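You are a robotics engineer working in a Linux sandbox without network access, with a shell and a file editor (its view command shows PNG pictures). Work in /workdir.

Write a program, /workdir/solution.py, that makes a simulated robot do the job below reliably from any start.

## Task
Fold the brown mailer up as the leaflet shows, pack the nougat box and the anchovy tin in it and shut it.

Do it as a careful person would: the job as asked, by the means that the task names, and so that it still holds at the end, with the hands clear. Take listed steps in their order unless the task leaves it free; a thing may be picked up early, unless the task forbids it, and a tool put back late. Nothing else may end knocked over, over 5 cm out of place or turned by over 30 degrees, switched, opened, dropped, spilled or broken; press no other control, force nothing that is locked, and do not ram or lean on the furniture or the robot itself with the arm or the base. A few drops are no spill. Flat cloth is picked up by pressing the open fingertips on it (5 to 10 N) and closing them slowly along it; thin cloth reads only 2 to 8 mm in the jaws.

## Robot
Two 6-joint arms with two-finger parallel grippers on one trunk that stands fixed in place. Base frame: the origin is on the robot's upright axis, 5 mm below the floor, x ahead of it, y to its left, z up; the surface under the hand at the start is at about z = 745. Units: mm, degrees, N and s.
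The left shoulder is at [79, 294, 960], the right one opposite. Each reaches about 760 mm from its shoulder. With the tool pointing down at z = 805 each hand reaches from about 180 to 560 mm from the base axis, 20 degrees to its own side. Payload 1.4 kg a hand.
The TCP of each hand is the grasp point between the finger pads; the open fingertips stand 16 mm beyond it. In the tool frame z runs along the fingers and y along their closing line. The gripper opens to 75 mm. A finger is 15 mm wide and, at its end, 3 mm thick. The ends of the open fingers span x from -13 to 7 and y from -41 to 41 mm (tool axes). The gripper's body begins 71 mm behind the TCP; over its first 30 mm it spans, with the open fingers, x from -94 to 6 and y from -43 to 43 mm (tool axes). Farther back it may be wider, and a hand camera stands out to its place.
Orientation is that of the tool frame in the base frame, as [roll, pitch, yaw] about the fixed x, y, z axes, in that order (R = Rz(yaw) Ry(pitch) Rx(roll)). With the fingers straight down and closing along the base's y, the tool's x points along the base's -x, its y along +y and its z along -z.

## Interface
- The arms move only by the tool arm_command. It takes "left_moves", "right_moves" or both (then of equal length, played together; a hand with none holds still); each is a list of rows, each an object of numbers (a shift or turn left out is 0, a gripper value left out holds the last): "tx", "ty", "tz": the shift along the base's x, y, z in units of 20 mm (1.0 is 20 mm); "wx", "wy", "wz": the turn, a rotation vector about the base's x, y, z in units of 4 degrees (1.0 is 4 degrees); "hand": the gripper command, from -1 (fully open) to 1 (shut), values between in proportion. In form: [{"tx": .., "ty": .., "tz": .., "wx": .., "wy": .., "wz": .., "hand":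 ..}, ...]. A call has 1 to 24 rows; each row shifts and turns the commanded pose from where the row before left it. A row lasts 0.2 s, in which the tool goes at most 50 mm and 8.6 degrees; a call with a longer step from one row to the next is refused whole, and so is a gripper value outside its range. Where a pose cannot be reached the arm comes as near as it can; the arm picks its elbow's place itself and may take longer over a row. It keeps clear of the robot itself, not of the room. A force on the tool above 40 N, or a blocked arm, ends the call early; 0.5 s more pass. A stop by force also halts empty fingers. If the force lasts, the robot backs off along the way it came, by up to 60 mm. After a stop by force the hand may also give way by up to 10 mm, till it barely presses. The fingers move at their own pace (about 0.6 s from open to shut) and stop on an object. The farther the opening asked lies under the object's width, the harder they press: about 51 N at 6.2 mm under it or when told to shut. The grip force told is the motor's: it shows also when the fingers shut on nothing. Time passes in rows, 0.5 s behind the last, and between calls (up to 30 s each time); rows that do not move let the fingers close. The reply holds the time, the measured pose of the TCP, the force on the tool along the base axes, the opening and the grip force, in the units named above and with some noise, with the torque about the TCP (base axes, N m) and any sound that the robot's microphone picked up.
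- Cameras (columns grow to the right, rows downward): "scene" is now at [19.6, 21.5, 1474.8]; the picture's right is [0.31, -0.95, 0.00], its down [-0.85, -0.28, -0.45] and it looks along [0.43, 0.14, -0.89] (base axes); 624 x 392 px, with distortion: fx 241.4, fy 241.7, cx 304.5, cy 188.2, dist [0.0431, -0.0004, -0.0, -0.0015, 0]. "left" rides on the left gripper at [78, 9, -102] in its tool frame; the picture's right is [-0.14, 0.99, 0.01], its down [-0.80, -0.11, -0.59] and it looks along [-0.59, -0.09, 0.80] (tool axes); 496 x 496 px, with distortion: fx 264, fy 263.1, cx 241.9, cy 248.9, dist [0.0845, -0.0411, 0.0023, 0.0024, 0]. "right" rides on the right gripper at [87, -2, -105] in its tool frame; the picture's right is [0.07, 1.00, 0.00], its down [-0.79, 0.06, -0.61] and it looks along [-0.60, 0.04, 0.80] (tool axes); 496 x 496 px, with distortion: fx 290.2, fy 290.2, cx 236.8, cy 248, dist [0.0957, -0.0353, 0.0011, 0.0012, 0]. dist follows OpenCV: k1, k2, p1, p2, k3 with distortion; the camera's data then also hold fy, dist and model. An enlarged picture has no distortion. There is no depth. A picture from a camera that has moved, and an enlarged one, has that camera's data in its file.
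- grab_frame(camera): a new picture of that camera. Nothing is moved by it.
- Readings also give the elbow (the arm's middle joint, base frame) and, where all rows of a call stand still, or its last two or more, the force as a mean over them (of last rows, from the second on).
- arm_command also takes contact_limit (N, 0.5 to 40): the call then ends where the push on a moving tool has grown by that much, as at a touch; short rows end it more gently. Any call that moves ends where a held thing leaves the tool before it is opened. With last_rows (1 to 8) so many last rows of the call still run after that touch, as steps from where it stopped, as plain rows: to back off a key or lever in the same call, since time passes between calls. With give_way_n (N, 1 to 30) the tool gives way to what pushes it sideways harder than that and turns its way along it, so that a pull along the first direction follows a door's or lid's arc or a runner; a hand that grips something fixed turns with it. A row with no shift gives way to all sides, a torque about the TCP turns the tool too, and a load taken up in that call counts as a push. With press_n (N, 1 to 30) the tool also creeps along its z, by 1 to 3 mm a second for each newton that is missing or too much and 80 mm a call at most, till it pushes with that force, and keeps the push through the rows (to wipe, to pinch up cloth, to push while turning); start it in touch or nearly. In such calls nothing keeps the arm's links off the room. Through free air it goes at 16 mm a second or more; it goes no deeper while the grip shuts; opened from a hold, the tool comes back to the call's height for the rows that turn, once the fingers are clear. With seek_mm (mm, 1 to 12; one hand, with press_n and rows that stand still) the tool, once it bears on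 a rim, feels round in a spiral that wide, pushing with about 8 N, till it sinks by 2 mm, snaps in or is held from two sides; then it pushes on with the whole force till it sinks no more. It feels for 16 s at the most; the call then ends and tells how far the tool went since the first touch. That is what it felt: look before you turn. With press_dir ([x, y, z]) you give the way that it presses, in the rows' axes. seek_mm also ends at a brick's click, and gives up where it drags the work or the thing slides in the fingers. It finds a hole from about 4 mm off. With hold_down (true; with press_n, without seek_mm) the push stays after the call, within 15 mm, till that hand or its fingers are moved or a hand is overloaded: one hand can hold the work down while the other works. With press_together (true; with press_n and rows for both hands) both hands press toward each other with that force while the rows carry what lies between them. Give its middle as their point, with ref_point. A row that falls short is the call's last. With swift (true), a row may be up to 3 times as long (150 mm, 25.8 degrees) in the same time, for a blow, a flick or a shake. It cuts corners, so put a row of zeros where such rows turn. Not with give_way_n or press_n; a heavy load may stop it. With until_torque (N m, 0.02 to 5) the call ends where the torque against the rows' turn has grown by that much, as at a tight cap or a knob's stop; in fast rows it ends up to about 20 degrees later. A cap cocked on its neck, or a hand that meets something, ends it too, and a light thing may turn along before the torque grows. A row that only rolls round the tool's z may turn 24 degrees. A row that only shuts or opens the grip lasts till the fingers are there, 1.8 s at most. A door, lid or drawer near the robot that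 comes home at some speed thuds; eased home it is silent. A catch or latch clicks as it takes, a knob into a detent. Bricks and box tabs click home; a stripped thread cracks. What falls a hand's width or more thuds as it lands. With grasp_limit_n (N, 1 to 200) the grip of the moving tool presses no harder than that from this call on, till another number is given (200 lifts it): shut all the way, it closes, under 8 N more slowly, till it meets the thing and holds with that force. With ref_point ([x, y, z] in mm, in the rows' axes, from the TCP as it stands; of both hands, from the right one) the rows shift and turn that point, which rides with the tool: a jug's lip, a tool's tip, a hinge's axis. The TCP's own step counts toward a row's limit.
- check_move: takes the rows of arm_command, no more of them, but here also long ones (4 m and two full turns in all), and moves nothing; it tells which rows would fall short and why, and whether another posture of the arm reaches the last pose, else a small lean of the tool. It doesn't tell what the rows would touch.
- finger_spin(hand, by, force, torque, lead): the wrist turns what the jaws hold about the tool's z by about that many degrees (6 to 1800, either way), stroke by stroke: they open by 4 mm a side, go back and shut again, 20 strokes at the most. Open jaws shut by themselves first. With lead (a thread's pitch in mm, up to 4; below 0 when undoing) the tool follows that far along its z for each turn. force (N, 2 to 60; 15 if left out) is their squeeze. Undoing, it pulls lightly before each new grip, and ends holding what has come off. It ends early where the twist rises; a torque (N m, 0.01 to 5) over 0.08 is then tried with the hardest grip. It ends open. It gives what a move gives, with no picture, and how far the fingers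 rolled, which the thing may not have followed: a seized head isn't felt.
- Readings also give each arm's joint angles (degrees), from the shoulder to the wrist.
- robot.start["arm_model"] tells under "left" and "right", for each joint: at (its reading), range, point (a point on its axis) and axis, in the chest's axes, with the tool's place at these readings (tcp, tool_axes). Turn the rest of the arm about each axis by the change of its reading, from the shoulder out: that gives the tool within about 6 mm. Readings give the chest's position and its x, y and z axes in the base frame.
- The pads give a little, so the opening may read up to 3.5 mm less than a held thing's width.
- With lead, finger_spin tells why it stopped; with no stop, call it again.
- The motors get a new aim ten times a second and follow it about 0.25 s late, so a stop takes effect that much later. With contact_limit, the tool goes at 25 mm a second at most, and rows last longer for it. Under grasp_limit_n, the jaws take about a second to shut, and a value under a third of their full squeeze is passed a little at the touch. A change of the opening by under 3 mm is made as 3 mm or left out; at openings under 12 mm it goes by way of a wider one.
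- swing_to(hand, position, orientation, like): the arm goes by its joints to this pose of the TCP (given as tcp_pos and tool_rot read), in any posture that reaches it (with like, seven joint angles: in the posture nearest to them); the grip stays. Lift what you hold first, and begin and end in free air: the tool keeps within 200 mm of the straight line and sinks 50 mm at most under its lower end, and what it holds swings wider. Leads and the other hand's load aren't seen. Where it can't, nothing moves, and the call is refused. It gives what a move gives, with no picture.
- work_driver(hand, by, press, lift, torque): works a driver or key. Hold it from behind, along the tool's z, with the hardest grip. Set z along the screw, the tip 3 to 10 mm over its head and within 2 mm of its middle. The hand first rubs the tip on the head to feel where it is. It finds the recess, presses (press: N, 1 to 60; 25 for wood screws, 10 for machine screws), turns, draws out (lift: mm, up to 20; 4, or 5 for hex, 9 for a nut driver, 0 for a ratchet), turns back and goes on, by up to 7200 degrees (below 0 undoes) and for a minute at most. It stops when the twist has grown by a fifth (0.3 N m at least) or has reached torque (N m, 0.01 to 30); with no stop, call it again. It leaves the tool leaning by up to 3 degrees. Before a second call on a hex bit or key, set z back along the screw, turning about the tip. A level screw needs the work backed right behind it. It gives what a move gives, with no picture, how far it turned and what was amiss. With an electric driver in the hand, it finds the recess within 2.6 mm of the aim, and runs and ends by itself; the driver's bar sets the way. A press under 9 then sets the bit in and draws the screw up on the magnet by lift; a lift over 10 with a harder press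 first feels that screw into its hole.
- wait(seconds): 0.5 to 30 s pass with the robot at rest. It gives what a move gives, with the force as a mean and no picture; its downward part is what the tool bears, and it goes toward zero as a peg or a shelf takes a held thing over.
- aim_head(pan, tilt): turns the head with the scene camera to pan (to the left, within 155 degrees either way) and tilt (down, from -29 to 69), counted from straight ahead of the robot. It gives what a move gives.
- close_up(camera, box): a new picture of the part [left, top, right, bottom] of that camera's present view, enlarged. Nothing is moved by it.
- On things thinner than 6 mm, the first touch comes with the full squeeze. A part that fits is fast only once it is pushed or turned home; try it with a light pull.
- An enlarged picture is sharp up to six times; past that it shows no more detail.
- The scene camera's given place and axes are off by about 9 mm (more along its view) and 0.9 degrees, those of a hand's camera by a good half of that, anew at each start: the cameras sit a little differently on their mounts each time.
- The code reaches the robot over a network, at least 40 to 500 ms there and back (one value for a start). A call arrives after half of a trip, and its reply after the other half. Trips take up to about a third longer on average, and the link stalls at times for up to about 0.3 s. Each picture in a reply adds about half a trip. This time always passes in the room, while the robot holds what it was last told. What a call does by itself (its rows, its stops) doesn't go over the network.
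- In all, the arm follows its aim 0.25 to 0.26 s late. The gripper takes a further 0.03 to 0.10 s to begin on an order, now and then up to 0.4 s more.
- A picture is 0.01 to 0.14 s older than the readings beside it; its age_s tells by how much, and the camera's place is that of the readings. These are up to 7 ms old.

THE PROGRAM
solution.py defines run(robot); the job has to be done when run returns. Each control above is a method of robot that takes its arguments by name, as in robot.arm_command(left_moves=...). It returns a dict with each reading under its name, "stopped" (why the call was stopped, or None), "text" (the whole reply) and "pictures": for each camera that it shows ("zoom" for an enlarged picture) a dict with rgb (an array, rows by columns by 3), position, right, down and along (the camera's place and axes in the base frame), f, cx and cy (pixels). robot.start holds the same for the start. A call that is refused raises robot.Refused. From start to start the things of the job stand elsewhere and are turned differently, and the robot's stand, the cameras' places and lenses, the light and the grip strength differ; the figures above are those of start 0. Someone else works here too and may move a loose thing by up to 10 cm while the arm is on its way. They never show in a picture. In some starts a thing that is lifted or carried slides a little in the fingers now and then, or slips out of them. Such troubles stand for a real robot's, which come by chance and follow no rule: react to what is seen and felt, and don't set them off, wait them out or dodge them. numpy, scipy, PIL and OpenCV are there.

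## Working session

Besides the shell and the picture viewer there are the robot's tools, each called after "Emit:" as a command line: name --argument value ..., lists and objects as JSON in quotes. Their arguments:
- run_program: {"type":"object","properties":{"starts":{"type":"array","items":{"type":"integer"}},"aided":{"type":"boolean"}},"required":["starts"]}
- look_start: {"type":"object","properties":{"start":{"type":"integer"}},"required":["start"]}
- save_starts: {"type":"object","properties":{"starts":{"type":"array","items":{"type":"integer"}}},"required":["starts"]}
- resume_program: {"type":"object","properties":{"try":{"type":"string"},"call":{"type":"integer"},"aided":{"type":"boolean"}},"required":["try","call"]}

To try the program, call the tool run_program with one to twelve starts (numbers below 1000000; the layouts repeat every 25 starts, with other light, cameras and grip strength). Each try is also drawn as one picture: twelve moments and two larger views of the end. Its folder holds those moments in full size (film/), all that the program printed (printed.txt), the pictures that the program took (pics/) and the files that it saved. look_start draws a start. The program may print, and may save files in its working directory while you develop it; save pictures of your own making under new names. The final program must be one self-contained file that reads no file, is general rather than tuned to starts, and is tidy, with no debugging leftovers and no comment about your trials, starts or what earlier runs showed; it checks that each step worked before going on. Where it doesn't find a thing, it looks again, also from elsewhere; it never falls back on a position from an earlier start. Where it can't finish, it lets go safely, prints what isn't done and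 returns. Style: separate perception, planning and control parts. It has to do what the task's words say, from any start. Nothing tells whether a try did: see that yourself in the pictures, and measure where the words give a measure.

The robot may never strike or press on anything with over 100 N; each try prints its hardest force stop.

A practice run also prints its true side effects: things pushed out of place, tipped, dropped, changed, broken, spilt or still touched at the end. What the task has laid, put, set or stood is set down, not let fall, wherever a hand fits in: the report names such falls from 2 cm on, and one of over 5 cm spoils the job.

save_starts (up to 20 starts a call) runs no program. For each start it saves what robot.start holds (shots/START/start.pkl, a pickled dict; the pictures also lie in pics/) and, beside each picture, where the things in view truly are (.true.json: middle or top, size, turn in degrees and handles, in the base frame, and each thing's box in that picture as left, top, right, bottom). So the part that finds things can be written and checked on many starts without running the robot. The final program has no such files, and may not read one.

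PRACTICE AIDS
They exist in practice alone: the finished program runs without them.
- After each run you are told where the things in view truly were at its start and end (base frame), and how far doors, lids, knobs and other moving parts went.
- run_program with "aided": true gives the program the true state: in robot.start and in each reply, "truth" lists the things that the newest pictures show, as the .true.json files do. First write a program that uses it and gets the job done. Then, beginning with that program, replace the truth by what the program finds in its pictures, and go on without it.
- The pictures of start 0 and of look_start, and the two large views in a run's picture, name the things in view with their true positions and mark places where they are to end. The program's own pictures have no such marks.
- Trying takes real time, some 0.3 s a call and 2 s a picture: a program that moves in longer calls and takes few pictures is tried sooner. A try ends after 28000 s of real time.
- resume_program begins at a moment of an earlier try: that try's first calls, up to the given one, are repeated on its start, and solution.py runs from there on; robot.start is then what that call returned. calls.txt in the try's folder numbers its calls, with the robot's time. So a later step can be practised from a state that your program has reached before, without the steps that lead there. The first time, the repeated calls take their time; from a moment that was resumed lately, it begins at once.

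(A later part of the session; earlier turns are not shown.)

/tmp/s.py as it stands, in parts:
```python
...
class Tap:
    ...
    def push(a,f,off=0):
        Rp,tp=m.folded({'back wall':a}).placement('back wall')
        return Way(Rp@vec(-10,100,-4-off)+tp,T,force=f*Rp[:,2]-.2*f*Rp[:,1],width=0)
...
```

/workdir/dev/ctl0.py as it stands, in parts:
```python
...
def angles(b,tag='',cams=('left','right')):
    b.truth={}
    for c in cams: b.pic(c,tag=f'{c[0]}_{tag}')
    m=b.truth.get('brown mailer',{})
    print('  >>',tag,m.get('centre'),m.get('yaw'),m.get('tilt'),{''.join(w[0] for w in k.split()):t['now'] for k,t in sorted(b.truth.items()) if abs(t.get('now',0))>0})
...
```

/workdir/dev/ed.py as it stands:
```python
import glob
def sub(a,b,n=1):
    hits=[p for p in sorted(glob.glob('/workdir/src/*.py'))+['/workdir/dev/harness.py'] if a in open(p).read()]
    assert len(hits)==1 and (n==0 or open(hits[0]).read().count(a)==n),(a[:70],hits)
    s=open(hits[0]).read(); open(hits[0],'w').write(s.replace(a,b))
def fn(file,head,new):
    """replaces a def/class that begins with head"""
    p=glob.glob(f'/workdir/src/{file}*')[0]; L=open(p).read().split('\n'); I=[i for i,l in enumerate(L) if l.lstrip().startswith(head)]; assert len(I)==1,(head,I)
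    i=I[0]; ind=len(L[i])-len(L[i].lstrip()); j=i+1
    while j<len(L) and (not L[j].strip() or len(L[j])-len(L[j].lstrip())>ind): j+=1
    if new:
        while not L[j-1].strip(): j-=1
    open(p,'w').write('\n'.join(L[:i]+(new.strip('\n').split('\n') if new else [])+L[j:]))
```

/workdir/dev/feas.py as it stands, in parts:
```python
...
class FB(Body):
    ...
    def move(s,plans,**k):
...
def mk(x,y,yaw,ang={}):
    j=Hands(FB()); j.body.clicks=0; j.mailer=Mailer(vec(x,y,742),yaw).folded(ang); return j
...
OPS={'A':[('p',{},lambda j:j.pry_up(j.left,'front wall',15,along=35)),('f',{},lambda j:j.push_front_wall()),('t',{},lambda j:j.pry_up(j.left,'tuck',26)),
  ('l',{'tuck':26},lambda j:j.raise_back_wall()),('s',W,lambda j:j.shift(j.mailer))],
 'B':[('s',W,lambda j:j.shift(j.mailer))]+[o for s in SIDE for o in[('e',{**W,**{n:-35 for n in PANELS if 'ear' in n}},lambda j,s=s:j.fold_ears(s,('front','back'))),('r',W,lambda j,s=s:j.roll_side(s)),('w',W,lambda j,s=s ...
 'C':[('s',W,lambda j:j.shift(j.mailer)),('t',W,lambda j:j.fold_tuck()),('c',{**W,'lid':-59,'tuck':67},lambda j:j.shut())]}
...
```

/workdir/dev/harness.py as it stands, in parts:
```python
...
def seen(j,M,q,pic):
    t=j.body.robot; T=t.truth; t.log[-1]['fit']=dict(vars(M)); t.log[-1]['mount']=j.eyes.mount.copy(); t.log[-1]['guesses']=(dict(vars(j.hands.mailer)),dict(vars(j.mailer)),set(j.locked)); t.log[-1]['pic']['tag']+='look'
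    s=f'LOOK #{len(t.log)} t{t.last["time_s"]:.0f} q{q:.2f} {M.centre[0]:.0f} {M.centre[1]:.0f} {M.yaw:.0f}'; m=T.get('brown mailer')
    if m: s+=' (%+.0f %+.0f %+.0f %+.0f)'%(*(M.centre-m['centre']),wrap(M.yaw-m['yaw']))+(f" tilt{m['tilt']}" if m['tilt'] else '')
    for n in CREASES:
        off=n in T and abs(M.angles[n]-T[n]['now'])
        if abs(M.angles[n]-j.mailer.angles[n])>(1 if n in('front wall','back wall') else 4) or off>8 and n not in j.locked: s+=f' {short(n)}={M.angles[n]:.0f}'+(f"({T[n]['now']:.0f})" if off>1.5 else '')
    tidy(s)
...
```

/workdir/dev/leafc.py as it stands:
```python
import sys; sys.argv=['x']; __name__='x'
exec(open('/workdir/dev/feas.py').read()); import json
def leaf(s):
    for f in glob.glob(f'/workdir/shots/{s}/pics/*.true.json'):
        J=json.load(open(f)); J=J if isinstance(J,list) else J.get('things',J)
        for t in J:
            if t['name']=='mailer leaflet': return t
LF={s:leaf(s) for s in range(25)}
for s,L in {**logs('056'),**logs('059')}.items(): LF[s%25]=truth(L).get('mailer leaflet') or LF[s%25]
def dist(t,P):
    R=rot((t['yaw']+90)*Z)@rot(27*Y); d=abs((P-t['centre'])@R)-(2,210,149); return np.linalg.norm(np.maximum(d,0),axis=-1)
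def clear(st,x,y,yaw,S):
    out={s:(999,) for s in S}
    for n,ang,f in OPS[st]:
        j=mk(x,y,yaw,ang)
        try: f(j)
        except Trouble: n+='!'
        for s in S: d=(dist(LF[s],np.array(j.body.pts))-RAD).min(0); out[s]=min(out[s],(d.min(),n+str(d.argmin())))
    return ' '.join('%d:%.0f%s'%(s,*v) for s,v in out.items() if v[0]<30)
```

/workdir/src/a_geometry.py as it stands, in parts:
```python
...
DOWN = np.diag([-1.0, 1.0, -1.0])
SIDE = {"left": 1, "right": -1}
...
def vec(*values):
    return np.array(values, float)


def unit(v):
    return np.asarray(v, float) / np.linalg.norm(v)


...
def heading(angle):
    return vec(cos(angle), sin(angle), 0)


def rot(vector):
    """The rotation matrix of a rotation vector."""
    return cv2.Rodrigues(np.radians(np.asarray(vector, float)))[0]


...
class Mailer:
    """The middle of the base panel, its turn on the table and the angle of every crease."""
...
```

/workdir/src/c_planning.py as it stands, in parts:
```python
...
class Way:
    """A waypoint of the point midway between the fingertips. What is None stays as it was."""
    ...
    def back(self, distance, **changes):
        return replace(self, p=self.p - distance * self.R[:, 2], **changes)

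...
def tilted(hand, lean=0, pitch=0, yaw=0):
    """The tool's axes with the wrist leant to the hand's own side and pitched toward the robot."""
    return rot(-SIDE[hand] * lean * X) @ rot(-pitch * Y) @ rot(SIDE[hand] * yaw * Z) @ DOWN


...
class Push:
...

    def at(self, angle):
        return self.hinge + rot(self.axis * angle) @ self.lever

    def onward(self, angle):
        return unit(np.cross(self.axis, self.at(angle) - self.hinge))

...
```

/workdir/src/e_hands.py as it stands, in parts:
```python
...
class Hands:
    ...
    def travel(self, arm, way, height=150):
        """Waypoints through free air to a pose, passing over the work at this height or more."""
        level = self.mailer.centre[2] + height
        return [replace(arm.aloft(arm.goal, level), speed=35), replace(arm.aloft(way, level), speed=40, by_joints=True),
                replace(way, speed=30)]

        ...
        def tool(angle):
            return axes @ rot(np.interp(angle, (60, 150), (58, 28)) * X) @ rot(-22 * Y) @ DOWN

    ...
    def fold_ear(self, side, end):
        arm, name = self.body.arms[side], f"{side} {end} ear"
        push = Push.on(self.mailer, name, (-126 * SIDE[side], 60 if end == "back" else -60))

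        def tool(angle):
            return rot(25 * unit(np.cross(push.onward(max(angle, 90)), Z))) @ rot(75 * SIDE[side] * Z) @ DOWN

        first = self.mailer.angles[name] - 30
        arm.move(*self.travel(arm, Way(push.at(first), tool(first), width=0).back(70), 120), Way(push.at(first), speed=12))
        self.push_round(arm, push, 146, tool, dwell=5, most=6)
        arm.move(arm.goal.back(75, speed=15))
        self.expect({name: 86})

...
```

View /workdir/dev/m.png

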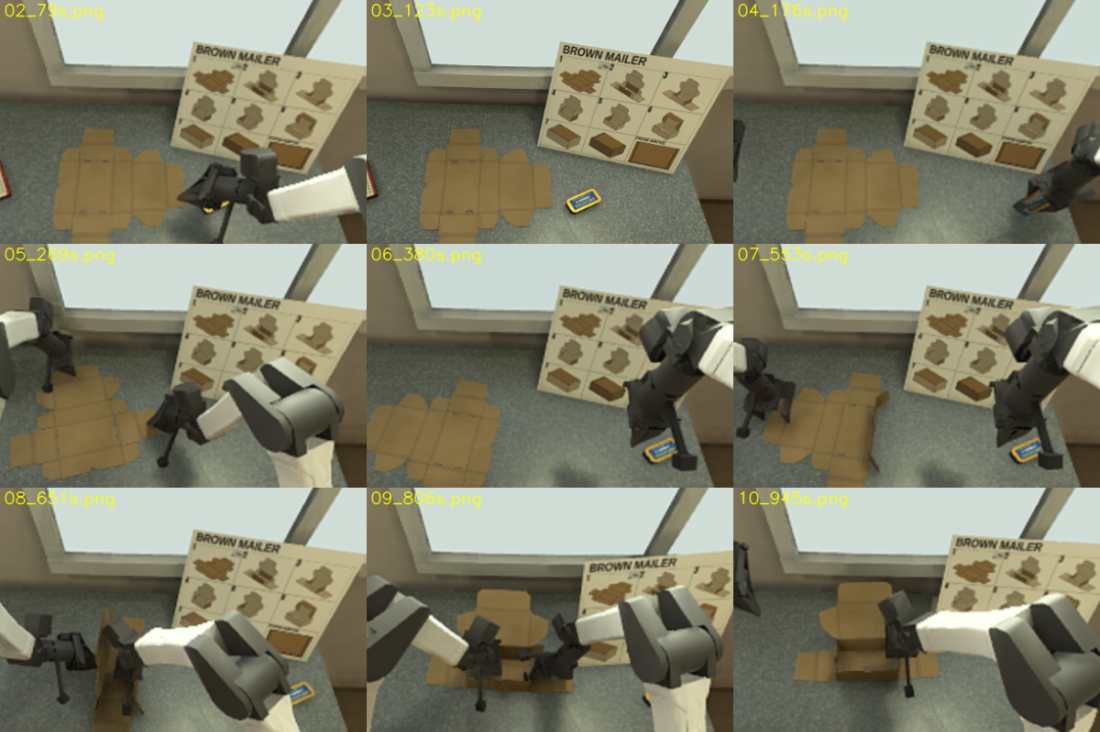

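```bash
cd /workdir && python3 - <<'E'
exec(open('/workdir/dev/ed.py').read())
sub('''        first = self.mailer.angles[name] - 30
        arm.move(*self.travel(arm, Way(push.at(first), tool(first), width=0).back(70), 120), Way(push.at(first), speed=12))
''','''        first = self.mailer.angles[name] - 18
        outside = Way(push.at(first, 1.65), tool(first), width=0, speed=12)
        arm.move(*self.travel(arm, outside.back(110), 120), Way(), outside, Way(push.at(first - 6), speed=8))
''')
fn('c','def at(self, angle','''
    def at(self, angle, stretch=1.0):
        return self.hinge + rot(self.axis * angle) @ self.lever * stretch
''')
E
sed -i 's/d=abs((P-t\[.centre.\])@R)/d=abs((P-t["centre"]+29*heading(t["yaw"]+90))@R)/; s/{\*\*logs(.056.),\*\*logs(.059.)}/{**logs("056"),**logs("059"),**logs("057")}/' dev/leafc.py; cat > /tmp/a.py <<'E'
exec(open('/workdir/dev/leafc.py').read())
S=[s for s in LF if LF[s]]
for a in [('B',410,40,-90),('B',390,60,-90),('B',390,50,-98),('A',405,80,-3),('A',405,160,-3),('C',410,10,0),('C',395,20,-5)]: print(a,clear(*a,S))
for st,x,y,yaw in [('A',410,90,-3),('B',400,50,-90),('C',410,10,0)]:
    P=[];N=[]
    for n,ang,f in OPS[st]:
        j=mk(x,y,yaw,ang); f(j); p=np.array(j.body.pts); P.append(p); N+=[n]*len(p)
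    P=np.vstack(P); M=Mailer(vec(x,y,742),yaw); seen=set()
    for a,k in ((10,.5),(0,.5),(-15,.5),(-30,.5),(-50,.5),(10,0),(-10,0),(-25,0)):
        v=P@heading(a)-k*P[...,2]+RAD-1e3*(P[...,2]>742+290)*(k>0)-1e3*(k>0)*(P[...,1]>100); i,jj=np.unravel_index(v.argmax(),v.shape)
        if (i,jj) not in seen: seen.add((i,jj)); print(st,a,k,N[i],jj,((P[i,jj]-M.centre)@M.axes).round())
E
python3 /tmp/a.py;python3 dev/feas.py B "(-102,-90,-84)" "(375,385,400,430,470)" "(-10,30,60,80)"
```

```text
('B', 410, 40, -90) 4:-15e17 6:-14e17 10:-4e17 12:-3e17 13:-3e17 16:9r17
('B', 390, 60, -90) 4:8e17 6:5e17 10:14e17 12:26e17 13:26e17
('B', 390, 50, -98) 4:30e17 12:29e17 13:23e2
('A', 405, 80, -3) 
('A', 405, 160, -3) 
('C', 410, 10, 0) 
('C', 395, 20, -5) 
A 10 0.5 p 2 [27. -9. 94.]
A 0 0.5 f 0 [   9. -212.   37.]
A -15 0.5 f 0 [   9. -243.   37.]
A 10 0 t 17 [ 84. 273. 339.]
A -10 0 t 17 [ 84. 114. 166.]
A -25 0 f 17 [  12. -314.  364.]
B 10 0.5 e 17 [218. 196. 145.]
B -50 0.5 r 17 [417.  42. 131.]
B 10 0 e 17 [-287.  202.  251.]
B -10 0 e 17 [271. 203. 258.]
C 10 0.5 t 2 [ 43. -12. 114.]
C 0 0.5 c 0 [  39. -168.   82.]
C -50 0.5 c 0 [  13. -223.  116.]
C 10 0 c 17 [ 41. 353. 322.]
C -10 0 c 17 [  26. -204.  220.]
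C -25 0 c 17 [   5. -265.  221.]
B yaw -102 [-10, 30, 60, 80]
375 r!       r!       e!r!     e!r!    
385 r!       r!       e3e!r!   e!e!r!  
400 e!       e!       e!e5     e!e!    
430 e!       e!       e!       e!e5    
470 e!       e!       e!       e!      
B yaw -90 [-10, 30, 60, 80]
375 rg       rg       .        eg      
385 .        .        .        eg      
400 .        .        .        .       
430 .        .        .        .       
470 e!e!     e!e!     e!e!     e!e!    
B yaw -84 [-10, 30, 60, 80]
375 rg       rg       .        .       
385 .        .        .        .       
400 .        .        .        .       
430 e!       e!       e!       e!      
470 e!       e!       e3e!     e!e!    
```

```bash
cd /workdir && python3 - <<'E'
exec(open('/workdir/dev/ed.py').read())
sub('''            return rot(25 * unit(np.cross(push.onward(max(angle, 90)), Z))) @ rot(75 * SIDE[side] * Z) @ DOWN
''','''            pitch = np.interp(angle, (0, 100), (17, 0)) if end == "back" else 0
            return rot(25 * unit(np.cross(push.onward(max(angle, 90)), Z))) @ tilted(side, 0, pitch, 75)
''')
sub("angles[name] - 18","angles[name] - 22"); sub("push.at(first, 1.65)","push.at(first, 1.75)"); sub("push.at(first - 6)","push.at(first - 4)")
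E
python3 /tmp/a.py | grep -v "^[AC] ";python3 dev/feas.py B "(-96,-84)" "(375,385,400,430,450,470)" "(-10,30,60,80)"
```

```text
('B', 410, 40, -90) 4:24e2 6:25e2 12:22e2 13:5r17 16:9r17
('B', 390, 60, -90) 
('B', 390, 50, -98) 
('A', 405, 80, -3) 
('A', 405, 160, -3) 
('C', 410, 10, 0) 
('C', 395, 20, -5) 
B 10 0.5 e 2 [221. 132.  63.]
B -30 0.5 r 17 [417.  42. 131.]
B 10 0 e 17 [-229.  149.  161.]
B -10 0 e 17 [213. 145. 167.]
B -25 0 w 17 [291. 122. 363.]
B yaw -96 [-10, 30, 60, 80]
375 rg       .        e5       ege!    
385 .        .        .        e!      
400 .        .        .        e5      
430 .        .        .        .       
450 .        .        .        .       
470 .        .        .        .       
B yaw -84 [-10, 30, 60, 80]
375 rg       rg       .        .       
385 .        .        .        .       
400 .        .        .        .       
430 .        .        .        .       
450 .        .        .        .       
470 .        .        .        .       
```

```bash
cd /workdir && wc -l src/*.py && cat src/a_geometry.py
```

```text
  300 src/a_geometry.py
  488 src/b_perception.py
  244 src/c_planning.py
  145 src/d_control.py
  370 src/e_hands.py
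  290 src/f_job.py
 1837 total
"""Folds the brown mailer, packs the nougat box and the anchovy tin in it and shuts it.

Lengths are in mm, angles in degrees, forces in N and torques in N m.
The parts are: geometry and models, perception, planning, control, and the job itself.
"""
import re
from contextlib import suppress
from dataclasses import dataclass, field, replace
from itertools import product

import cv2
import numpy as np
from scipy import ndimage
from scipy.optimize import least_squares
from scipy.spatial import cKDTree
from scipy.spatial.transform import Rotation

# ======================================================================================
# Geometry and models
# ======================================================================================

X, Y, Z = np.eye(3)
DOWN = np.diag([-1.0, 1.0, -1.0])
SIDE = {"left": 1, "right": -1}
OTHER = {"left": "right", "right": "left"}


def vec(*values):
    return np.array(values, float)


def unit(v):
    return np.asarray(v, float) / np.linalg.norm(v)


def sin(angle):
    return np.sin(np.radians(angle))


def cos(angle):
    return np.cos(np.radians(angle))


def atan2(y, x):
    return np.degrees(np.arctan2(y, x))


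def wrap(angle, period=360):
    return (angle + period / 2) % period - period / 2


def heading(angle):
    return vec(cos(angle), sin(angle), 0)


def rot(vector):
    """The rotation matrix of a rotation vector."""
    return cv2.Rodrigues(np.radians(np.asarray(vector, float)))[0]


def rotvec(matrix):
    return np.degrees(Rotation.from_matrix(matrix).as_rotvec())


def tool_frame(along, closing):
    """The tool's axes for fingers that point along one direction and close along another."""
    return np.column_stack([np.cross(closing, along), closing, along])


# --- The arm: yaw, shoulder, elbow, wrist pitch, wrist swing, roll.

JOINT_LOW = vec(-140, -88, 20, -88, -88, -118)
JOINT_HIGH = vec(140, 118, 175, 88, 88, 118)
JOINT_STIFFNESS = vec(80, 80, 80, 10, 10, 10)  # N m per radian
JOINT_FRICTION = vec(0.36, 1.2, 0.85, 0.65, 0.65, 0.53)  # how far a joint trails its command
JOINT_SAG = vec(0, 0.2, 0.2, 0, 0, 0)
FINGERTIP = vec(0, 0, 16)  # from the TCP, in tool axes


def shoulder(hand):
    return vec(60, 300 * SIDE[hand], 960)


def arm_chain(hand, q):
    """The TCP's place and axes, and each joint's place and axis."""
    links = ((Z, 0, vec(20, 0, 0)), (Y, 0, vec(0, 0, 264)), (Y, -90, vec(245, 0, 60)),
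             (Y, -90, vec(0, 0, -74)), (X, 0, vec(0, 0, 0)), (Z, 0, vec(-44, 0, -166.3)))
    p, R, joints = shoulder(hand), np.eye(3), []
    for angle, (axis, zero, link) in zip(q, links):
        joints.append((p, R @ axis))
        R = R @ rot(axis * (angle + zero))
        p = p + R @ link
    return p, R @ DOWN, joints


def forward(hand, q):
    return arm_chain(hand, q)[:2]


def inverse(hand, p, R):
    wrist = p - R @ vec(44, 0, 166.3) - shoulder(hand)
    yaw = atan2(wrist[1], wrist[0])
    back = rot(-yaw * Z)
    m = back @ R @ DOWN
    pitch, roll = atan2(m[0, 2], m[2, 2]), atan2(m[1, 0], m[1, 1])
    swing = atan2(-m[1, 2], np.hypot(m[1, 0], m[1, 1]))
    out, _, up = back @ wrist + rot(pitch * Y) @ vec(0, 0, 74) - vec(20, 0, 0)
    upper, fore = 264, np.hypot(245, 60)
    bend = np.degrees(np.arccos(np.clip((out**2 + up**2 - upper**2 - fore**2) / (2 * upper * fore), -1, 1)))
    lift = atan2(out, up) - atan2(fore * sin(bend), upper + fore * cos(bend))
    elbow = bend + atan2(60, 245)
    return vec(yaw, lift, elbow, pitch + 180 - lift - elbow, swing, roll)


def jacobian(hand, q):
    """Its transpose turns a force and torque at the fingertips into joint torques."""
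    p, R, joints = arm_chain(hand, q)
    tip = p + R @ FINGERTIP
    return np.array([np.r_[np.cross(axis, tip - at) / 1000, axis] for at, axis in joints]).T


def hand_bulges(hand, q):
    """The middles of balls, about 35 mm in radius, round the wrist's motor and the corners of the gripper's body."""
    p, R, joints = arm_chain(hand, q)
    wrist, swing_axis = joints[4]
    return np.vstack([wrist + 75 * swing_axis, p + vec((-65, -35, -70), (-65, 35, -70), (70, 0, -114)) @ R.T])


def clear_of_trunk(hand, p, R):
    """Whether the wrist and the hand's camera keep off the platform and the column that carry the arm."""
    wrist, camera = p + vec((-44, 0, -166), (75, 0, -111)) @ R.T
    gaps = [np.linalg.norm(np.maximum(vec(x, abs(y), z) - (162, 430, 848), 0)) for x, y, z in (wrist, camera)]
    return gaps[0] > 58 and gaps[1] > 42 and np.linalg.norm((camera - shoulder(hand))[:2]) > 80


@dataclass
class ArmModel:
    """Where the fingertips truly are for given motor readings."""
    hand: str
    offsets: np.ndarray = field(default_factory=lambda: np.zeros(6))
    shift: np.ndarray = field(default_factory=lambda: np.zeros(3))
    flex: np.ndarray = field(default_factory=lambda: np.zeros(4))
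    mount: np.ndarray = field(default_factory=lambda: np.zeros(6))  # of the hand's camera

    def joint_error(self, q):
        pitch = q[1] + q[2] + q[3]
        wrist = sin(pitch) * (74 + 90 * cos(q[4]))
        fore = 479 * sin(q[1] + q[2] - 13.8) + wrist
        weight = vec((792 * sin(q[1]) + fore) / 1000, fore / 500, wrist / 160, cos(pitch) * sin(q[4]))
        return self.offsets + np.r_[0, self.flex * weight, 0]

    def pose(self, q):
        p, R = forward(self.hand, q + self.joint_error(q))
        return p + self.shift + R @ FINGERTIP, R

    def joints(self, p, R, margin=1.5):
        """The readings that put the fingertips there, or None if that is out of reach."""
        tcp = p - self.shift - R @ FINGERTIP
        true = inverse(self.hand, tcp, R)
        q = true - self.offsets
        for _ in range(2):
            q = true - self.joint_error(q)
        within = np.all(q > JOINT_LOW + margin) and np.all(q < JOINT_HIGH - margin) and clear_of_trunk(self.hand, tcp - 3 * margin * X, R)
        return q if within and np.linalg.norm(self.pose(q)[0] - p) < 1 else None


# --- The mailer. In the flat blank x runs along the box and y toward the lid.

CARD = 3.0


@dataclass
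class Panel:
    parent: str
    crease: np.ndarray  # a point on the crease that joins it to its parent
    outward: np.ndarray
    outline: np.ndarray

    def __post_init__(self):
        self.axis = np.cross(self.outward, Z)


def mailer_panels():
    def panel(parent, crease, outward, outline, mirror=(1, 1)):
        flip = vec(*mirror, 1)
        points = np.array([(x, y, 0.0) for x, y in outline]) * flip
        return Panel(parent, vec(*crease, 0) * flip, outward * flip, points[::mirror[0] * mirror[1]])

    def both_x(half):
        return half + [(-x, y) for x, y in reversed(half) if x]

    def both_y(half):
        return half + [(x, -y) for x, y in reversed(half)]

    notch = [(11 * cos(a), 115 - 11 * sin(a)) for a in (0, 30, 60, 90)]
    corner = [(53.1 + 24 * cos(a), 250.3 + 24 * sin(a)) for a in (0, 22.5, 45, 67.5, 90)]
    ear = [(90, 57.2), (136, 57.2), (139, 61), (139, 97.3), (115, 111.1), (90, 113.2)]
    wing = [(81.7, 117.9), (89.7, 119.2), (96, 121.8), (107, 128.8), (116, 137.7), (124, 147.9),
            (133.2, 162), (133.2, 195.1), (81.7, 212.5)]
    inner = both_y([(161, -51), (219, -48.3), (219, -38.5), (221.7, -37.2), (221.7, -20), (219, -18.2)])
    panels = {
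        "base": panel(None, (0, 0), Y, both_x([(93.2, -54), (93.2, 54)])),
        "front wall": panel("base", (0, 54), Y, both_x([(90, 54), (90, 115)] + notch), (1, -1)),
        "back wall": panel("base", (0, 54), Y, both_x([(90, 54), (90, 115)])),
        "lid": panel("back wall", (0, 115), Y, both_x([(81.7, 115), (81.7, 219.7)])),
        "tuck": panel("lid", (0, 219.7), Y, both_x([(77.1, 219.7)] + corner)),
    }
    for side in SIDE:
        mirror = (-SIDE[side], 1)
        panels.update({
            f"{side} front ear": panel("front wall", (90, 85), X, ear, (mirror[0], -1)),
            f"{side} back ear": panel("back wall", (90, 85), X, ear, mirror),
            f"{side} outer wall": panel("base", (93.2, 0), X, both_y([(93.2, -55.3), (154.3, -55.3)]), mirror),
            f"{side} wall top": panel(f"{side} outer wall", (154.3, 0), X, both_y([(154.3, -51.2), (161, -51)]), mirror),
            f"{side} inner wall": panel(f"{side} wall top", (161, 0), X, inner, mirror),
            f"{side} lid wing": panel("lid", (81.7, 165), X, wing, mirror),
        })
    return panels


PANELS = mailer_panels()
CREASES = list(PANELS)[1:]


def carried_by(crease):
    """The panels that turn with a crease."""
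    return [crease] + [name for child in CREASES if PANELS[child].parent == crease for name in carried_by(child)]


@dataclass
class Mailer:
    """The middle of the base panel, its turn on the table and the angle of every crease."""
    centre: np.ndarray
    yaw: float
    angles: dict = field(default_factory=lambda: dict.fromkeys(CREASES, 0.0))

    @property
    def axes(self):
        return rot(self.yaw * Z)

    def at(self, *point):
        return self.centre + self.axes @ point

    def folded(self, angles):
        return replace(self, angles={**self.angles, **angles})

    def toward(self, other, share):
        return Mailer(self.centre + share * (other.centre - self.centre), self.yaw + share * wrap(other.yaw - self.yaw),
                      {name: angle + share * (other.angles[name] - angle) for name, angle in self.angles.items()})

    def placements(self):
        """The turn and shift that take each panel from the flat blank to where it is."""
        placed = {"base": (self.axes, self.centre)}
        for name in CREASES:
            panel = PANELS[name]
            R, t = placed[panel.parent]
            turned = R @ rot(panel.axis * self.angles[name])
            placed[name] = turned, t + (R - turned) @ panel.crease
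        return placed

    def placement(self, name):
        return self.placements()[name]

    def outlines(self, face=0):
        return [(PANELS[name].outline + face * CARD / 2 * Z) @ R.T + t for name, (R, t) in self.placements().items()]


# --- The goods

def rectangle(length, width):
    return np.array([(x * length / 2, y * width / 2, 0) for x, y in ((1, 1), (-1, 1), (-1, -1), (1, -1))])


@dataclass
class Ware:
    """A kind of packet, known by the coloured marks and the label on its top."""
    size: tuple
    label: tuple
    marks: list
    channels: tuple  # in the marks the first of these colours stands out against the second
    variation: float  # of its size


WARES = {"nougat box": Ware((135, 50, 17), (134, 36), [rectangle(135, 7) + y * Y for y in (-21.5, 21.5)], (0, 1), 0.02),
         "anchovy tin": Ware((99, 46, 20), (81, 32), [rectangle(81, 32)], (2, 0), 0.12)}


@dataclass
class Packet:
    name: str
    foot: np.ndarray  # the middle of its underside
    yaw: float

    @property
    def rim(self):
        corners = self.foot + rectangle(*WARES[self.name].size[:2]) @ rot(self.yaw * Z).T
        return np.linspace(corners, np.roll(corners, -1, 0), 3, endpoint=False, axis=1).reshape(-1, 3)
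```

```bash
cd /workdir && cat src/c_planning.py src/d_control.py
```

```text
# ======================================================================================
# Planning
# ======================================================================================

class Trouble(Exception):
    """A step could not be done or did not work."""


@dataclass
class Way:
    """A waypoint of the point midway between the fingertips. What is None stays as it was."""
    p: np.ndarray = None
    R: np.ndarray = None
    force: np.ndarray = None  # what the hand is to exert there
    torque: np.ndarray = None
    width: float = None
    speed: float = 25  # mm a row
    turn: float = 6  # degrees a row
    rows: int = 1
    by_joints: bool = False

    def back(self, distance, **changes):
        return replace(self, p=self.p - distance * self.R[:, 2], **changes)

    def above(self, height, **changes):
        return replace(self, p=self.p + height * Z, **changes)


SLACK = dict(force=np.zeros(3), torque=np.zeros(3))
READY = {"left": vec(290, 350, 950), "right": vec(290, -240, 950)}

ROLLED = {"outer wall": 90, "wall top": 76, "inner wall": 103, "front ear": 90, "back ear": 90}


def on_side(side, angles):
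    return {f"{side} {name}": angle for name, angle in angles.items()}


def tilted(hand, lean=0, pitch=0, yaw=0):
    """The tool's axes with the wrist leant to the hand's own side and pitched toward the robot."""
    return rot(-SIDE[hand] * lean * X) @ rot(-pitch * Y) @ rot(SIDE[hand] * yaw * Z) @ DOWN


def viewpoints(hand, blank):
    """Poses like those of the work, from which the hand's camera sees the blank."""
    for lean, pitch, yaw, distance in ((0, 0, 0, 330), (15, 15, 0, 330), (35, 15, 0, 290), (55, 22, 0, 330), (50, 15, -20, 400),
                                       (20, 28, 0, 300), (0, 30, 0, 300), (-12, 12, -20, 230), (0, 5, -50, 210),
                                       (20, 10, 40, 230), (25, 5, 75, 260), (5, 22, 75, 230)):
        R = tilted(hand, lean, pitch, yaw)
        tip = blank.at(0, 40, 0) + 50 * SIDE[hand] * Y - R @ (vec(82, 0, -120) + distance * unit(vec(-0.25, 0, 1)))
        yield Way(vec(np.clip(tip[0], 290, 410), max(tip[1], -240), tip[2]), R, width=0)


def shortfall(values, least):
    return np.maximum(0, least - values)


class Stations:
    """Where the mailer is to stand for being turned, for raising the long walls, for folding the sides, and for packing."""

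    def __init__(self, table, blank):
        def best(xs, ys, yaw, cost):
            places = np.array([(x, y, blank.centre[2]) for x in xs for y in ys])
            return Mailer(places[np.argmin(cost(places))], yaw)

        def cramped(places, yaws):
            points = np.vstack([outline for yaw in yaws for outline in Mailer(np.zeros(3), yaw).outlines()])
            return shortfall(table.room(places[:, None] + points).min(axis=1), 35) + shortfall(table.support(places), 100)

        self.walls = best(range(405, 486, 10), range(50, 161, 10), -3, lambda places: (
            cramped(places, (-8, 2)) + shortfall(table.support(places + 274 * Y), 50)
            + shortfall(560 - 0.8 * places[:, 1], places[:, 0]) + 0.1 * np.linalg.norm(places[:, :2] - (405, 80), axis=1)))
        self.turning = best(range(335, 506, 10), range(50, 181, 10), -3, lambda places: (
            cramped(places, np.linspace(wrap(blank.yaw), 0, 30)) + 0.1 * np.linalg.norm(places - self.walls.centre, axis=1)))
        self.sides = best(range(400, 461, 5), range(0, 51, 10), -90, lambda places: (
            shortfall(table.support(places), 95) + 0.1 * np.linalg.norm(places[:, :2] - (410, 0.3 * blank.centre[1]), axis=1)))
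        self.packing = best(range(410, 451, 5), (10,), 0, lambda places: shortfall(table.support(places), 85) + 0.1 * places[:, 0])


def workspace(table, blank, stations):
    """The distance of each cell of the table from what the mailer and the low parts of the hands will sweep."""
    turning, walls, sides = stations.turning, stations.walls, stations.sides
    route = [blank, replace(turning, yaw=blank.yaw), turning, walls]
    swept = [outline for first, last in zip(route, route[1:]) for t in np.linspace(0, 1, 20) for outline in first.toward(last, t).outlines()]
    swept += [box.centre + rectangle(450, 180) @ box.axes.T for box in (walls.toward(sides, t) for t in np.linspace(0, 1, 10))]
    swept += [walls.at(-60, 50, 0) + rectangle(210, 640), sides.at(0, -45, 0) + rectangle(200, 750), sides.centre + rectangle(300, 500),
              stations.packing.centre + rectangle(240, 480)]
    return table.signed_distance(~table.grid.mask(swept))


def parking_places(table, room, packet, others):
    """Places for a packet, from the one that is best out of the way."""
    feet = table.grid.points[::3, ::3].reshape(-1, 3)
    places = []
    for yaw in range(0, 180, 30):
        rim = feet[:, None] + Packet(packet.name, np.zeros(3), yaw).rim
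        cost = (shortfall(table.lookup(room, rim).min(axis=1), 35) + 3 * shortfall(table.support(rim).min(axis=1), 25)
                + 3 * shortfall(table.room(rim).min(axis=1), 30) + 0.03 * np.linalg.norm(feet - packet.foot, axis=1)
                + 0.03 * abs(wrap(yaw - packet.yaw, 180))
                + sum(3 * shortfall(np.linalg.norm(feet - other.foot, axis=1), 160) for other in others))
        places += [(cost[i], Packet(packet.name, feet[i], yaw)) for i in np.flatnonzero(cost < 90)]
    return [place for _, place in sorted(places, key=lambda pair: pair[0])]


DRAG_SPOTS = [(0, 240), (0, 180)] + [(side * x, y) for side in (-1, 1) for x, y in ((114, -82), (130, 0), (185, 0), (114, 82), (105, 170))]


def drag_paths(models, table, blank, goal):
    """For each hand, a path for the fingertips on a small panel of the blank, or None if no such pair is in reach."""
    shares = np.linspace(0, 1, 3 + int(abs(wrap(goal.yaw - blank.yaw)) / 4 + np.linalg.norm(goal.centre - blank.centre) / 12))
    paths = [np.array([blank.toward(goal, t).at(*spot, CARD / 2) for t in shares]) for spot in DRAG_SPOTS]
    paths = [np.vstack([path, path[-1] + 10 * unit(path[-1] - path[-2])]) for path in paths if table.support(path).min() > 25]

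    def options(model):
        for path in paths:
            for lean, pitch in ((18, 20), (18, 10), (28, 26), (12, 0), (40, 32)):
                R = tilted(model.hand, lean, pitch)
                joints = [model.joints(p, R, 6) for p in path[[0, len(path) // 2, -1]]]
                if all(q is not None and headroom(model, table, q) > 15 for q in joints):
                    yield path, R
                    break

    def worth(pair):
        (left, _), (right, _) = pair
        return -abs((left - right)[:, 1].min() - 240) - shortfall(table.support(np.vstack([left, right])).min(), 70) * 3

    pairs = [(left, right) for left, right in product(*map(options, models)) if (left[0] - right[0])[:, 1].min() > 140]
    return [[Way(p, R, 4 * unit(onward) - 7 * Z, width=0, rows=2) for p, onward in zip(path, np.gradient(path, axis=0))]
            for path, R in max(pairs, key=worth)] if pairs else None


def headroom(model, table, q):
    """How far the bulky parts of a hand keep from what stands round the table, which leans away from it."""
    bulges = hand_bulges(model.hand, q) + model.shift
    return np.min(table.room(bulges) + 0.4 * (bulges[:, 2] - table.height)) - 35


@dataclass
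class Grasp:
    """A hold across a packet's long sides."""
    hand: str
    pitch: float
    yaws: list  # roughly, the tool's turn at each place where it takes or leaves the packet

    def way(self, packet, stage, **details):
        yaw = self.yaws[stage] + wrap(packet.yaw - self.yaws[stage], 180)
        return Way(packet.foot + 4.5 * Z, rot(yaw * Z) @ rot(-self.pitch * Y) @ DOWN, **details)


def choose_grasp(models, table, start, end):
    """How easily a packet is reached at both places, and with which hand and hold."""
    def ease(model, pitch, yaw, packet):
        way = Grasp(model.hand, pitch, [yaw]).way(packet, 0)
        q, above = model.joints(way.p, way.R), model.joints(way.p + 45 * Z, way.R)
        if q is None or above is None:
            return -np.inf
        return min(12, *np.ravel([q, above] - JOINT_LOW), *np.ravel(JOINT_HIGH - [q, above])) - shortfall(headroom(model, table, q), 25) / 3

    options = []
    for model in models:
        for pitch in (15, 22, 29, 8, 0):
            best = [max((ease(model, pitch, yaw, packet) + cos(yaw), yaw) for yaw in (packet.yaw, packet.yaw + 180)) for packet in (start, end)]
            options.append((min(best)[0] - abs(pitch - 15) / 10, Grasp(model.hand, pitch, [yaw for _, yaw in best])))
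    return max(options, key=lambda pair: pair[0])


@dataclass
class Grip:
    """A hold on a panel's two faces: where the fingertips lie and point in the flat blank."""
    panel: str
    point: tuple
    direction: float
    face: int  # 1 if the tool's y points out of the panel's inner face, else -1

    def way(self, mailer, **details):
        R, t = mailer.placement(self.panel)
        return Way(R @ vec(*self.point, 0) + t, R @ tool_frame(heading(self.direction), self.face * Z), **details)

    def path(self, first, last, start=np.zeros(3), force=np.zeros(3)):
        """Carries the panel from one state of the mailer to another while the force changes evenly."""
        turns = [wrap(last.yaw - first.yaw)] + [last.angles[name] - angle for name, angle in first.angles.items()]
        count = int(max(np.linalg.norm(last.centre - first.centre) / 3, *map(abs, turns)) / 5) + 1
        return [self.way(first.toward(last, t), force=start + t * (force - start)) for t in np.arange(1, count + 1) / count]


@dataclass
class Push:
    """A fingertip that turns a panel about its crease by pushing on its outer face."""
    hinge: np.ndarray
    axis: np.ndarray
    lever: np.ndarray  # from the hinge to the fingertip while the panel lies flat

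    @classmethod
    def on(cls, mailer, name, point):
        panel = PANELS[name]
        R, t = mailer.placement(panel.parent)
        tip = vec(*point, -CARD / 2 - 2.5)
        hinge = panel.crease + panel.axis * ((tip - panel.crease) @ panel.axis)
        return cls(R @ hinge + t, R @ panel.axis, R @ (tip - hinge))

    def at(self, angle, stretch=1.0):
        return self.hinge + rot(self.axis * angle) @ self.lever * stretch

    def onward(self, angle):
        return unit(np.cross(self.axis, self.at(angle) - self.hinge))

    def frame(self, angle):
        """The directions along the arc, away from the hinge and along the crease."""
        return np.column_stack([self.onward(angle), unit(self.at(angle) - self.hinge), self.axis])

    def lag(self, p, angle):
        now = self.angle_of(p)
        return (self.at(now) - p) @ self.frame(now) + np.radians(angle - now) * np.linalg.norm(self.lever) * X

    def angle_of(self, p):
        return 90 + atan2((p - self.hinge) @ self.onward(90), (p - self.hinge) @ self.onward(0))


@dataclass
class Span:
    """Open jaws across a flat flap: one finger presses behind its crease, the other takes its edge."""
    pivot: np.ndarray
    outward: np.ndarray
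    upright: np.ndarray
    depth: float

    @classmethod
    def across(cls, mailer, name, along=0.0):
        panel = PANELS[name]
        outward = mailer.axes @ panel.outward
        closing = outward * np.sign(outward[1])
        pivot = mailer.at(*(panel.crease - 7 * panel.outward + along * panel.axis + CARD / 2 * Z))
        return cls(pivot, outward, rot(-10 * closing) @ tool_frame(-Z, closing), max((panel.outline - panel.crease) @ panel.outward))

    def way(self, lean, opening, press=0.0, edge_press=0.0, **details):
        turn = rot(np.cross(self.outward, Z) * lean)
        half = turn @ self.outward * opening / 2
        return Way(self.pivot + half, turn @ self.upright, force=-(press + edge_press) * Z,
                   torque=np.cross(half / 1000, (press - edge_press) * Z), **details)

    def swing(self, first, last, opening, press, step=4.5):
        return [self.way(lean, opening, press) for lean in np.linspace(first, last, int(abs(last - first) / step) + 2)[1:]]


# ======================================================================================
# Control
# ======================================================================================

class Arm:
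    """Turns waypoints into command rows that allow for the joints' friction and softness."""

    def __init__(self, body, hand):
        self.body, self.hand, self.model = body, hand, ArmModel(hand)
        self.width = body.readings[f"{hand}_grip_width"]
        self.astray = False  # a move has fallen short, so the commanded pose is in doubt
        self.start_from(*self.read_pose())

    def start_from(self, p, R):
        self.command = (p, R)
        self.aim = inverse(self.hand, p, R)
        self.trend, self.load = np.zeros(6), np.zeros(6)

    def read_pose(self):
        readings = self.body.readings
        return (vec(*readings[f"{self.hand}_tcp_pos"]),
                Rotation.from_euler("xyz", readings[f"{self.hand}_tool_rot"], degrees=True).as_matrix())

    @property
    def joints(self):
        return inverse(self.hand, *self.read_pose())

    @property
    def opening(self):
        return self.body.readings[f"{self.hand}_grip_width"]

    @property
    def here(self):
        return Way(*self.model.pose(self.joints))

    @property
    def goal(self):
        return Way(*self.model.pose(self.aim))

    def reach(self, p, R):
        q = self.model.joints(p, R)
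        if q is None:
            raise Trouble(f"the {self.hand} hand cannot reach {np.round(p)}")
        return q

    def aloft(self, way, level):
        """The pose raised to a level, and drawn toward the ready pose as far as the arm's reach demands."""
        turn = rotvec(DOWN @ way.R.T)
        for t in np.linspace(0, 1, 41):
            raised = replace(way, p=vec(*(way.p + t * (READY[self.hand] - way.p))[:2], max(level, way.p[2])), R=rot(t * turn) @ way.R)
            if self.model.joints(raised.p, raised.R) is not None:
                return raised
        raise Trouble(f"the {self.hand} hand cannot get above {np.round(way.p)}")

    def samples(self, ways):
        """Joint angles, load and opening for each row along the waypoints."""
        samples = []
        (p0, R0), q0, load0, width0 = self.model.pose(self.aim), self.aim, self.load, self.width
        for way in ways:
            p, R = p0 if way.p is None else way.p, R0 if way.R is None else way.R
            load = np.r_[load0[:3] if way.force is None else way.force, load0[3:] if way.torque is None else way.torque]
            width = width0 if way.width is None else way.width
            q, turn = q0 if way.p is None else self.reach(p, R), rotvec(R @ R0.T)
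            count = max(way.rows, np.linalg.norm(p - p0) / way.speed, np.linalg.norm(turn) / way.turn,
                        way.by_joints * np.linalg.norm(q - q0) / 7)
            count = int(np.ceil(count))
            for t in np.arange(1, count + 1) / count:
                straight = None if way.by_joints else self.model.joints(p0 + t * (p - p0), rot(t * turn) @ R0)
                samples.append((q0 + t * (q - q0) if straight is None else straight, load0 + t * (load - load0), width0 + t * (width - width0)))
            p0, R0, q0, load0, width0 = p, R, q, load, width
        return samples

    def row(self, q, load, width):
        self.trend = np.clip(self.trend + (q - self.aim) / 0.12, -1, 1)
        self.aim, self.load, self.width = q, load, width
        lead = JOINT_FRICTION * self.trend - JOINT_SAG + np.degrees(jacobian(self.hand, q).T @ load / JOINT_STIFFNESS)
        p, R = forward(self.hand, np.clip(q + lead, JOINT_LOW + 0.7, JOINT_HIGH - 0.7))
        shift, turn = p - self.command[0], rotvec(R @ self.command[1].T)
        share = 1 / max(1, np.linalg.norm(shift) / 49, np.linalg.norm(turn) / 8.4)
        shift, turn = share * shift, share * turn
        self.command = (self.command[0] + shift, rot(turn) @ self.command[1])
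        values = (*shift / 20, *turn / 4, np.clip(1 - width / 37.5, -1, 1))
        return dict(zip(("tx", "ty", "tz", "wx", "wy", "wz", "hand"), map(float, values)))

    def move(self, *ways, **options):
        self.body.move({self: ways}, **options)

    def follow(self, ways, **options):
        self.body.follow({self: ways}, **options)


class Body:
    """The robot: its latest readings and its two arms."""

    def __init__(self, robot):
        self.robot, self.readings, self.clicks = robot, robot.start, 0
        self.arms = {hand: Arm(self, hand) for hand in SIDE}

    def call(self, control, **arguments):
        try:
            reply = getattr(self.robot, control)(**arguments)
        except self.robot.Refused as refusal:
            raise Trouble(f"{control} was refused: {refusal}") from None
        if "left_tcp_pos" in reply:
            self.readings = reply
        self.clicks += str(reply.get("heard")).count("click")
        return reply

    def wait(self, seconds):
        self.call("wait", seconds=seconds)

    def move(self, plans, **options):
        """Plays the waypoints of one arm or of both together."""
        samples = {arm: arm.samples(ways) for arm, ways in plans.items()}
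        length = max(map(len, samples.values()))
        for first in range(0, length, 24):
            rows = {arm: [(arm.row(*s[min(i, len(s) - 1)]), dict(vars(arm))) for i in range(first, min(length, first + 24))]
                    for arm, s in samples.items()}
            reply = self.call("arm_command", **{f"{arm.hand}_moves": [row for row, _ in rows[arm]] for arm in plans}, **options)
            short = re.search(r"out of reach.*?row (\d+)", reply["text"])
            if reply["stopped"] or short:
                for arm in plans:
                    if reply["stopped"]:
                        arm.start_from(*arm.read_pose())
                    else:
                        vars(arm).update(rows[arm][int(short[1]) - 1][1])
                    arm.astray = True
                raise Trouble(f"a move was cut short: {reply['stopped'] or 'out of reach'}")

    def follow(self, plans, most=6, **options):
        """Goes from waypoint to waypoint, and pushes harder the more a hand lags behind."""
        efforts = {arm: np.zeros(3) for arm in plans}
        for ways in zip(*plans.values()):
            for arm in plans:
                lag = arm.goal.p - arm.here.p
                efforts[arm] = np.clip(efforts[arm] + np.clip(0.15 * (lag - np.clip(lag, -1, 1)), -1.5, 1.5), -most, most)
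            self.move({arm: [replace(way, force=way.force + efforts[arm])] for arm, way in zip(plans, ways)}, **options)

    def swing(self, arm, p):
        """Swings through free air to a place, which also makes the commanded pose known exactly."""
        self.call("swing_to", hand=arm.hand, position=p.tolist(), orientation=[180, 0, 180])
        arm.start_from(p, DOWN)
        arm.astray = False
```

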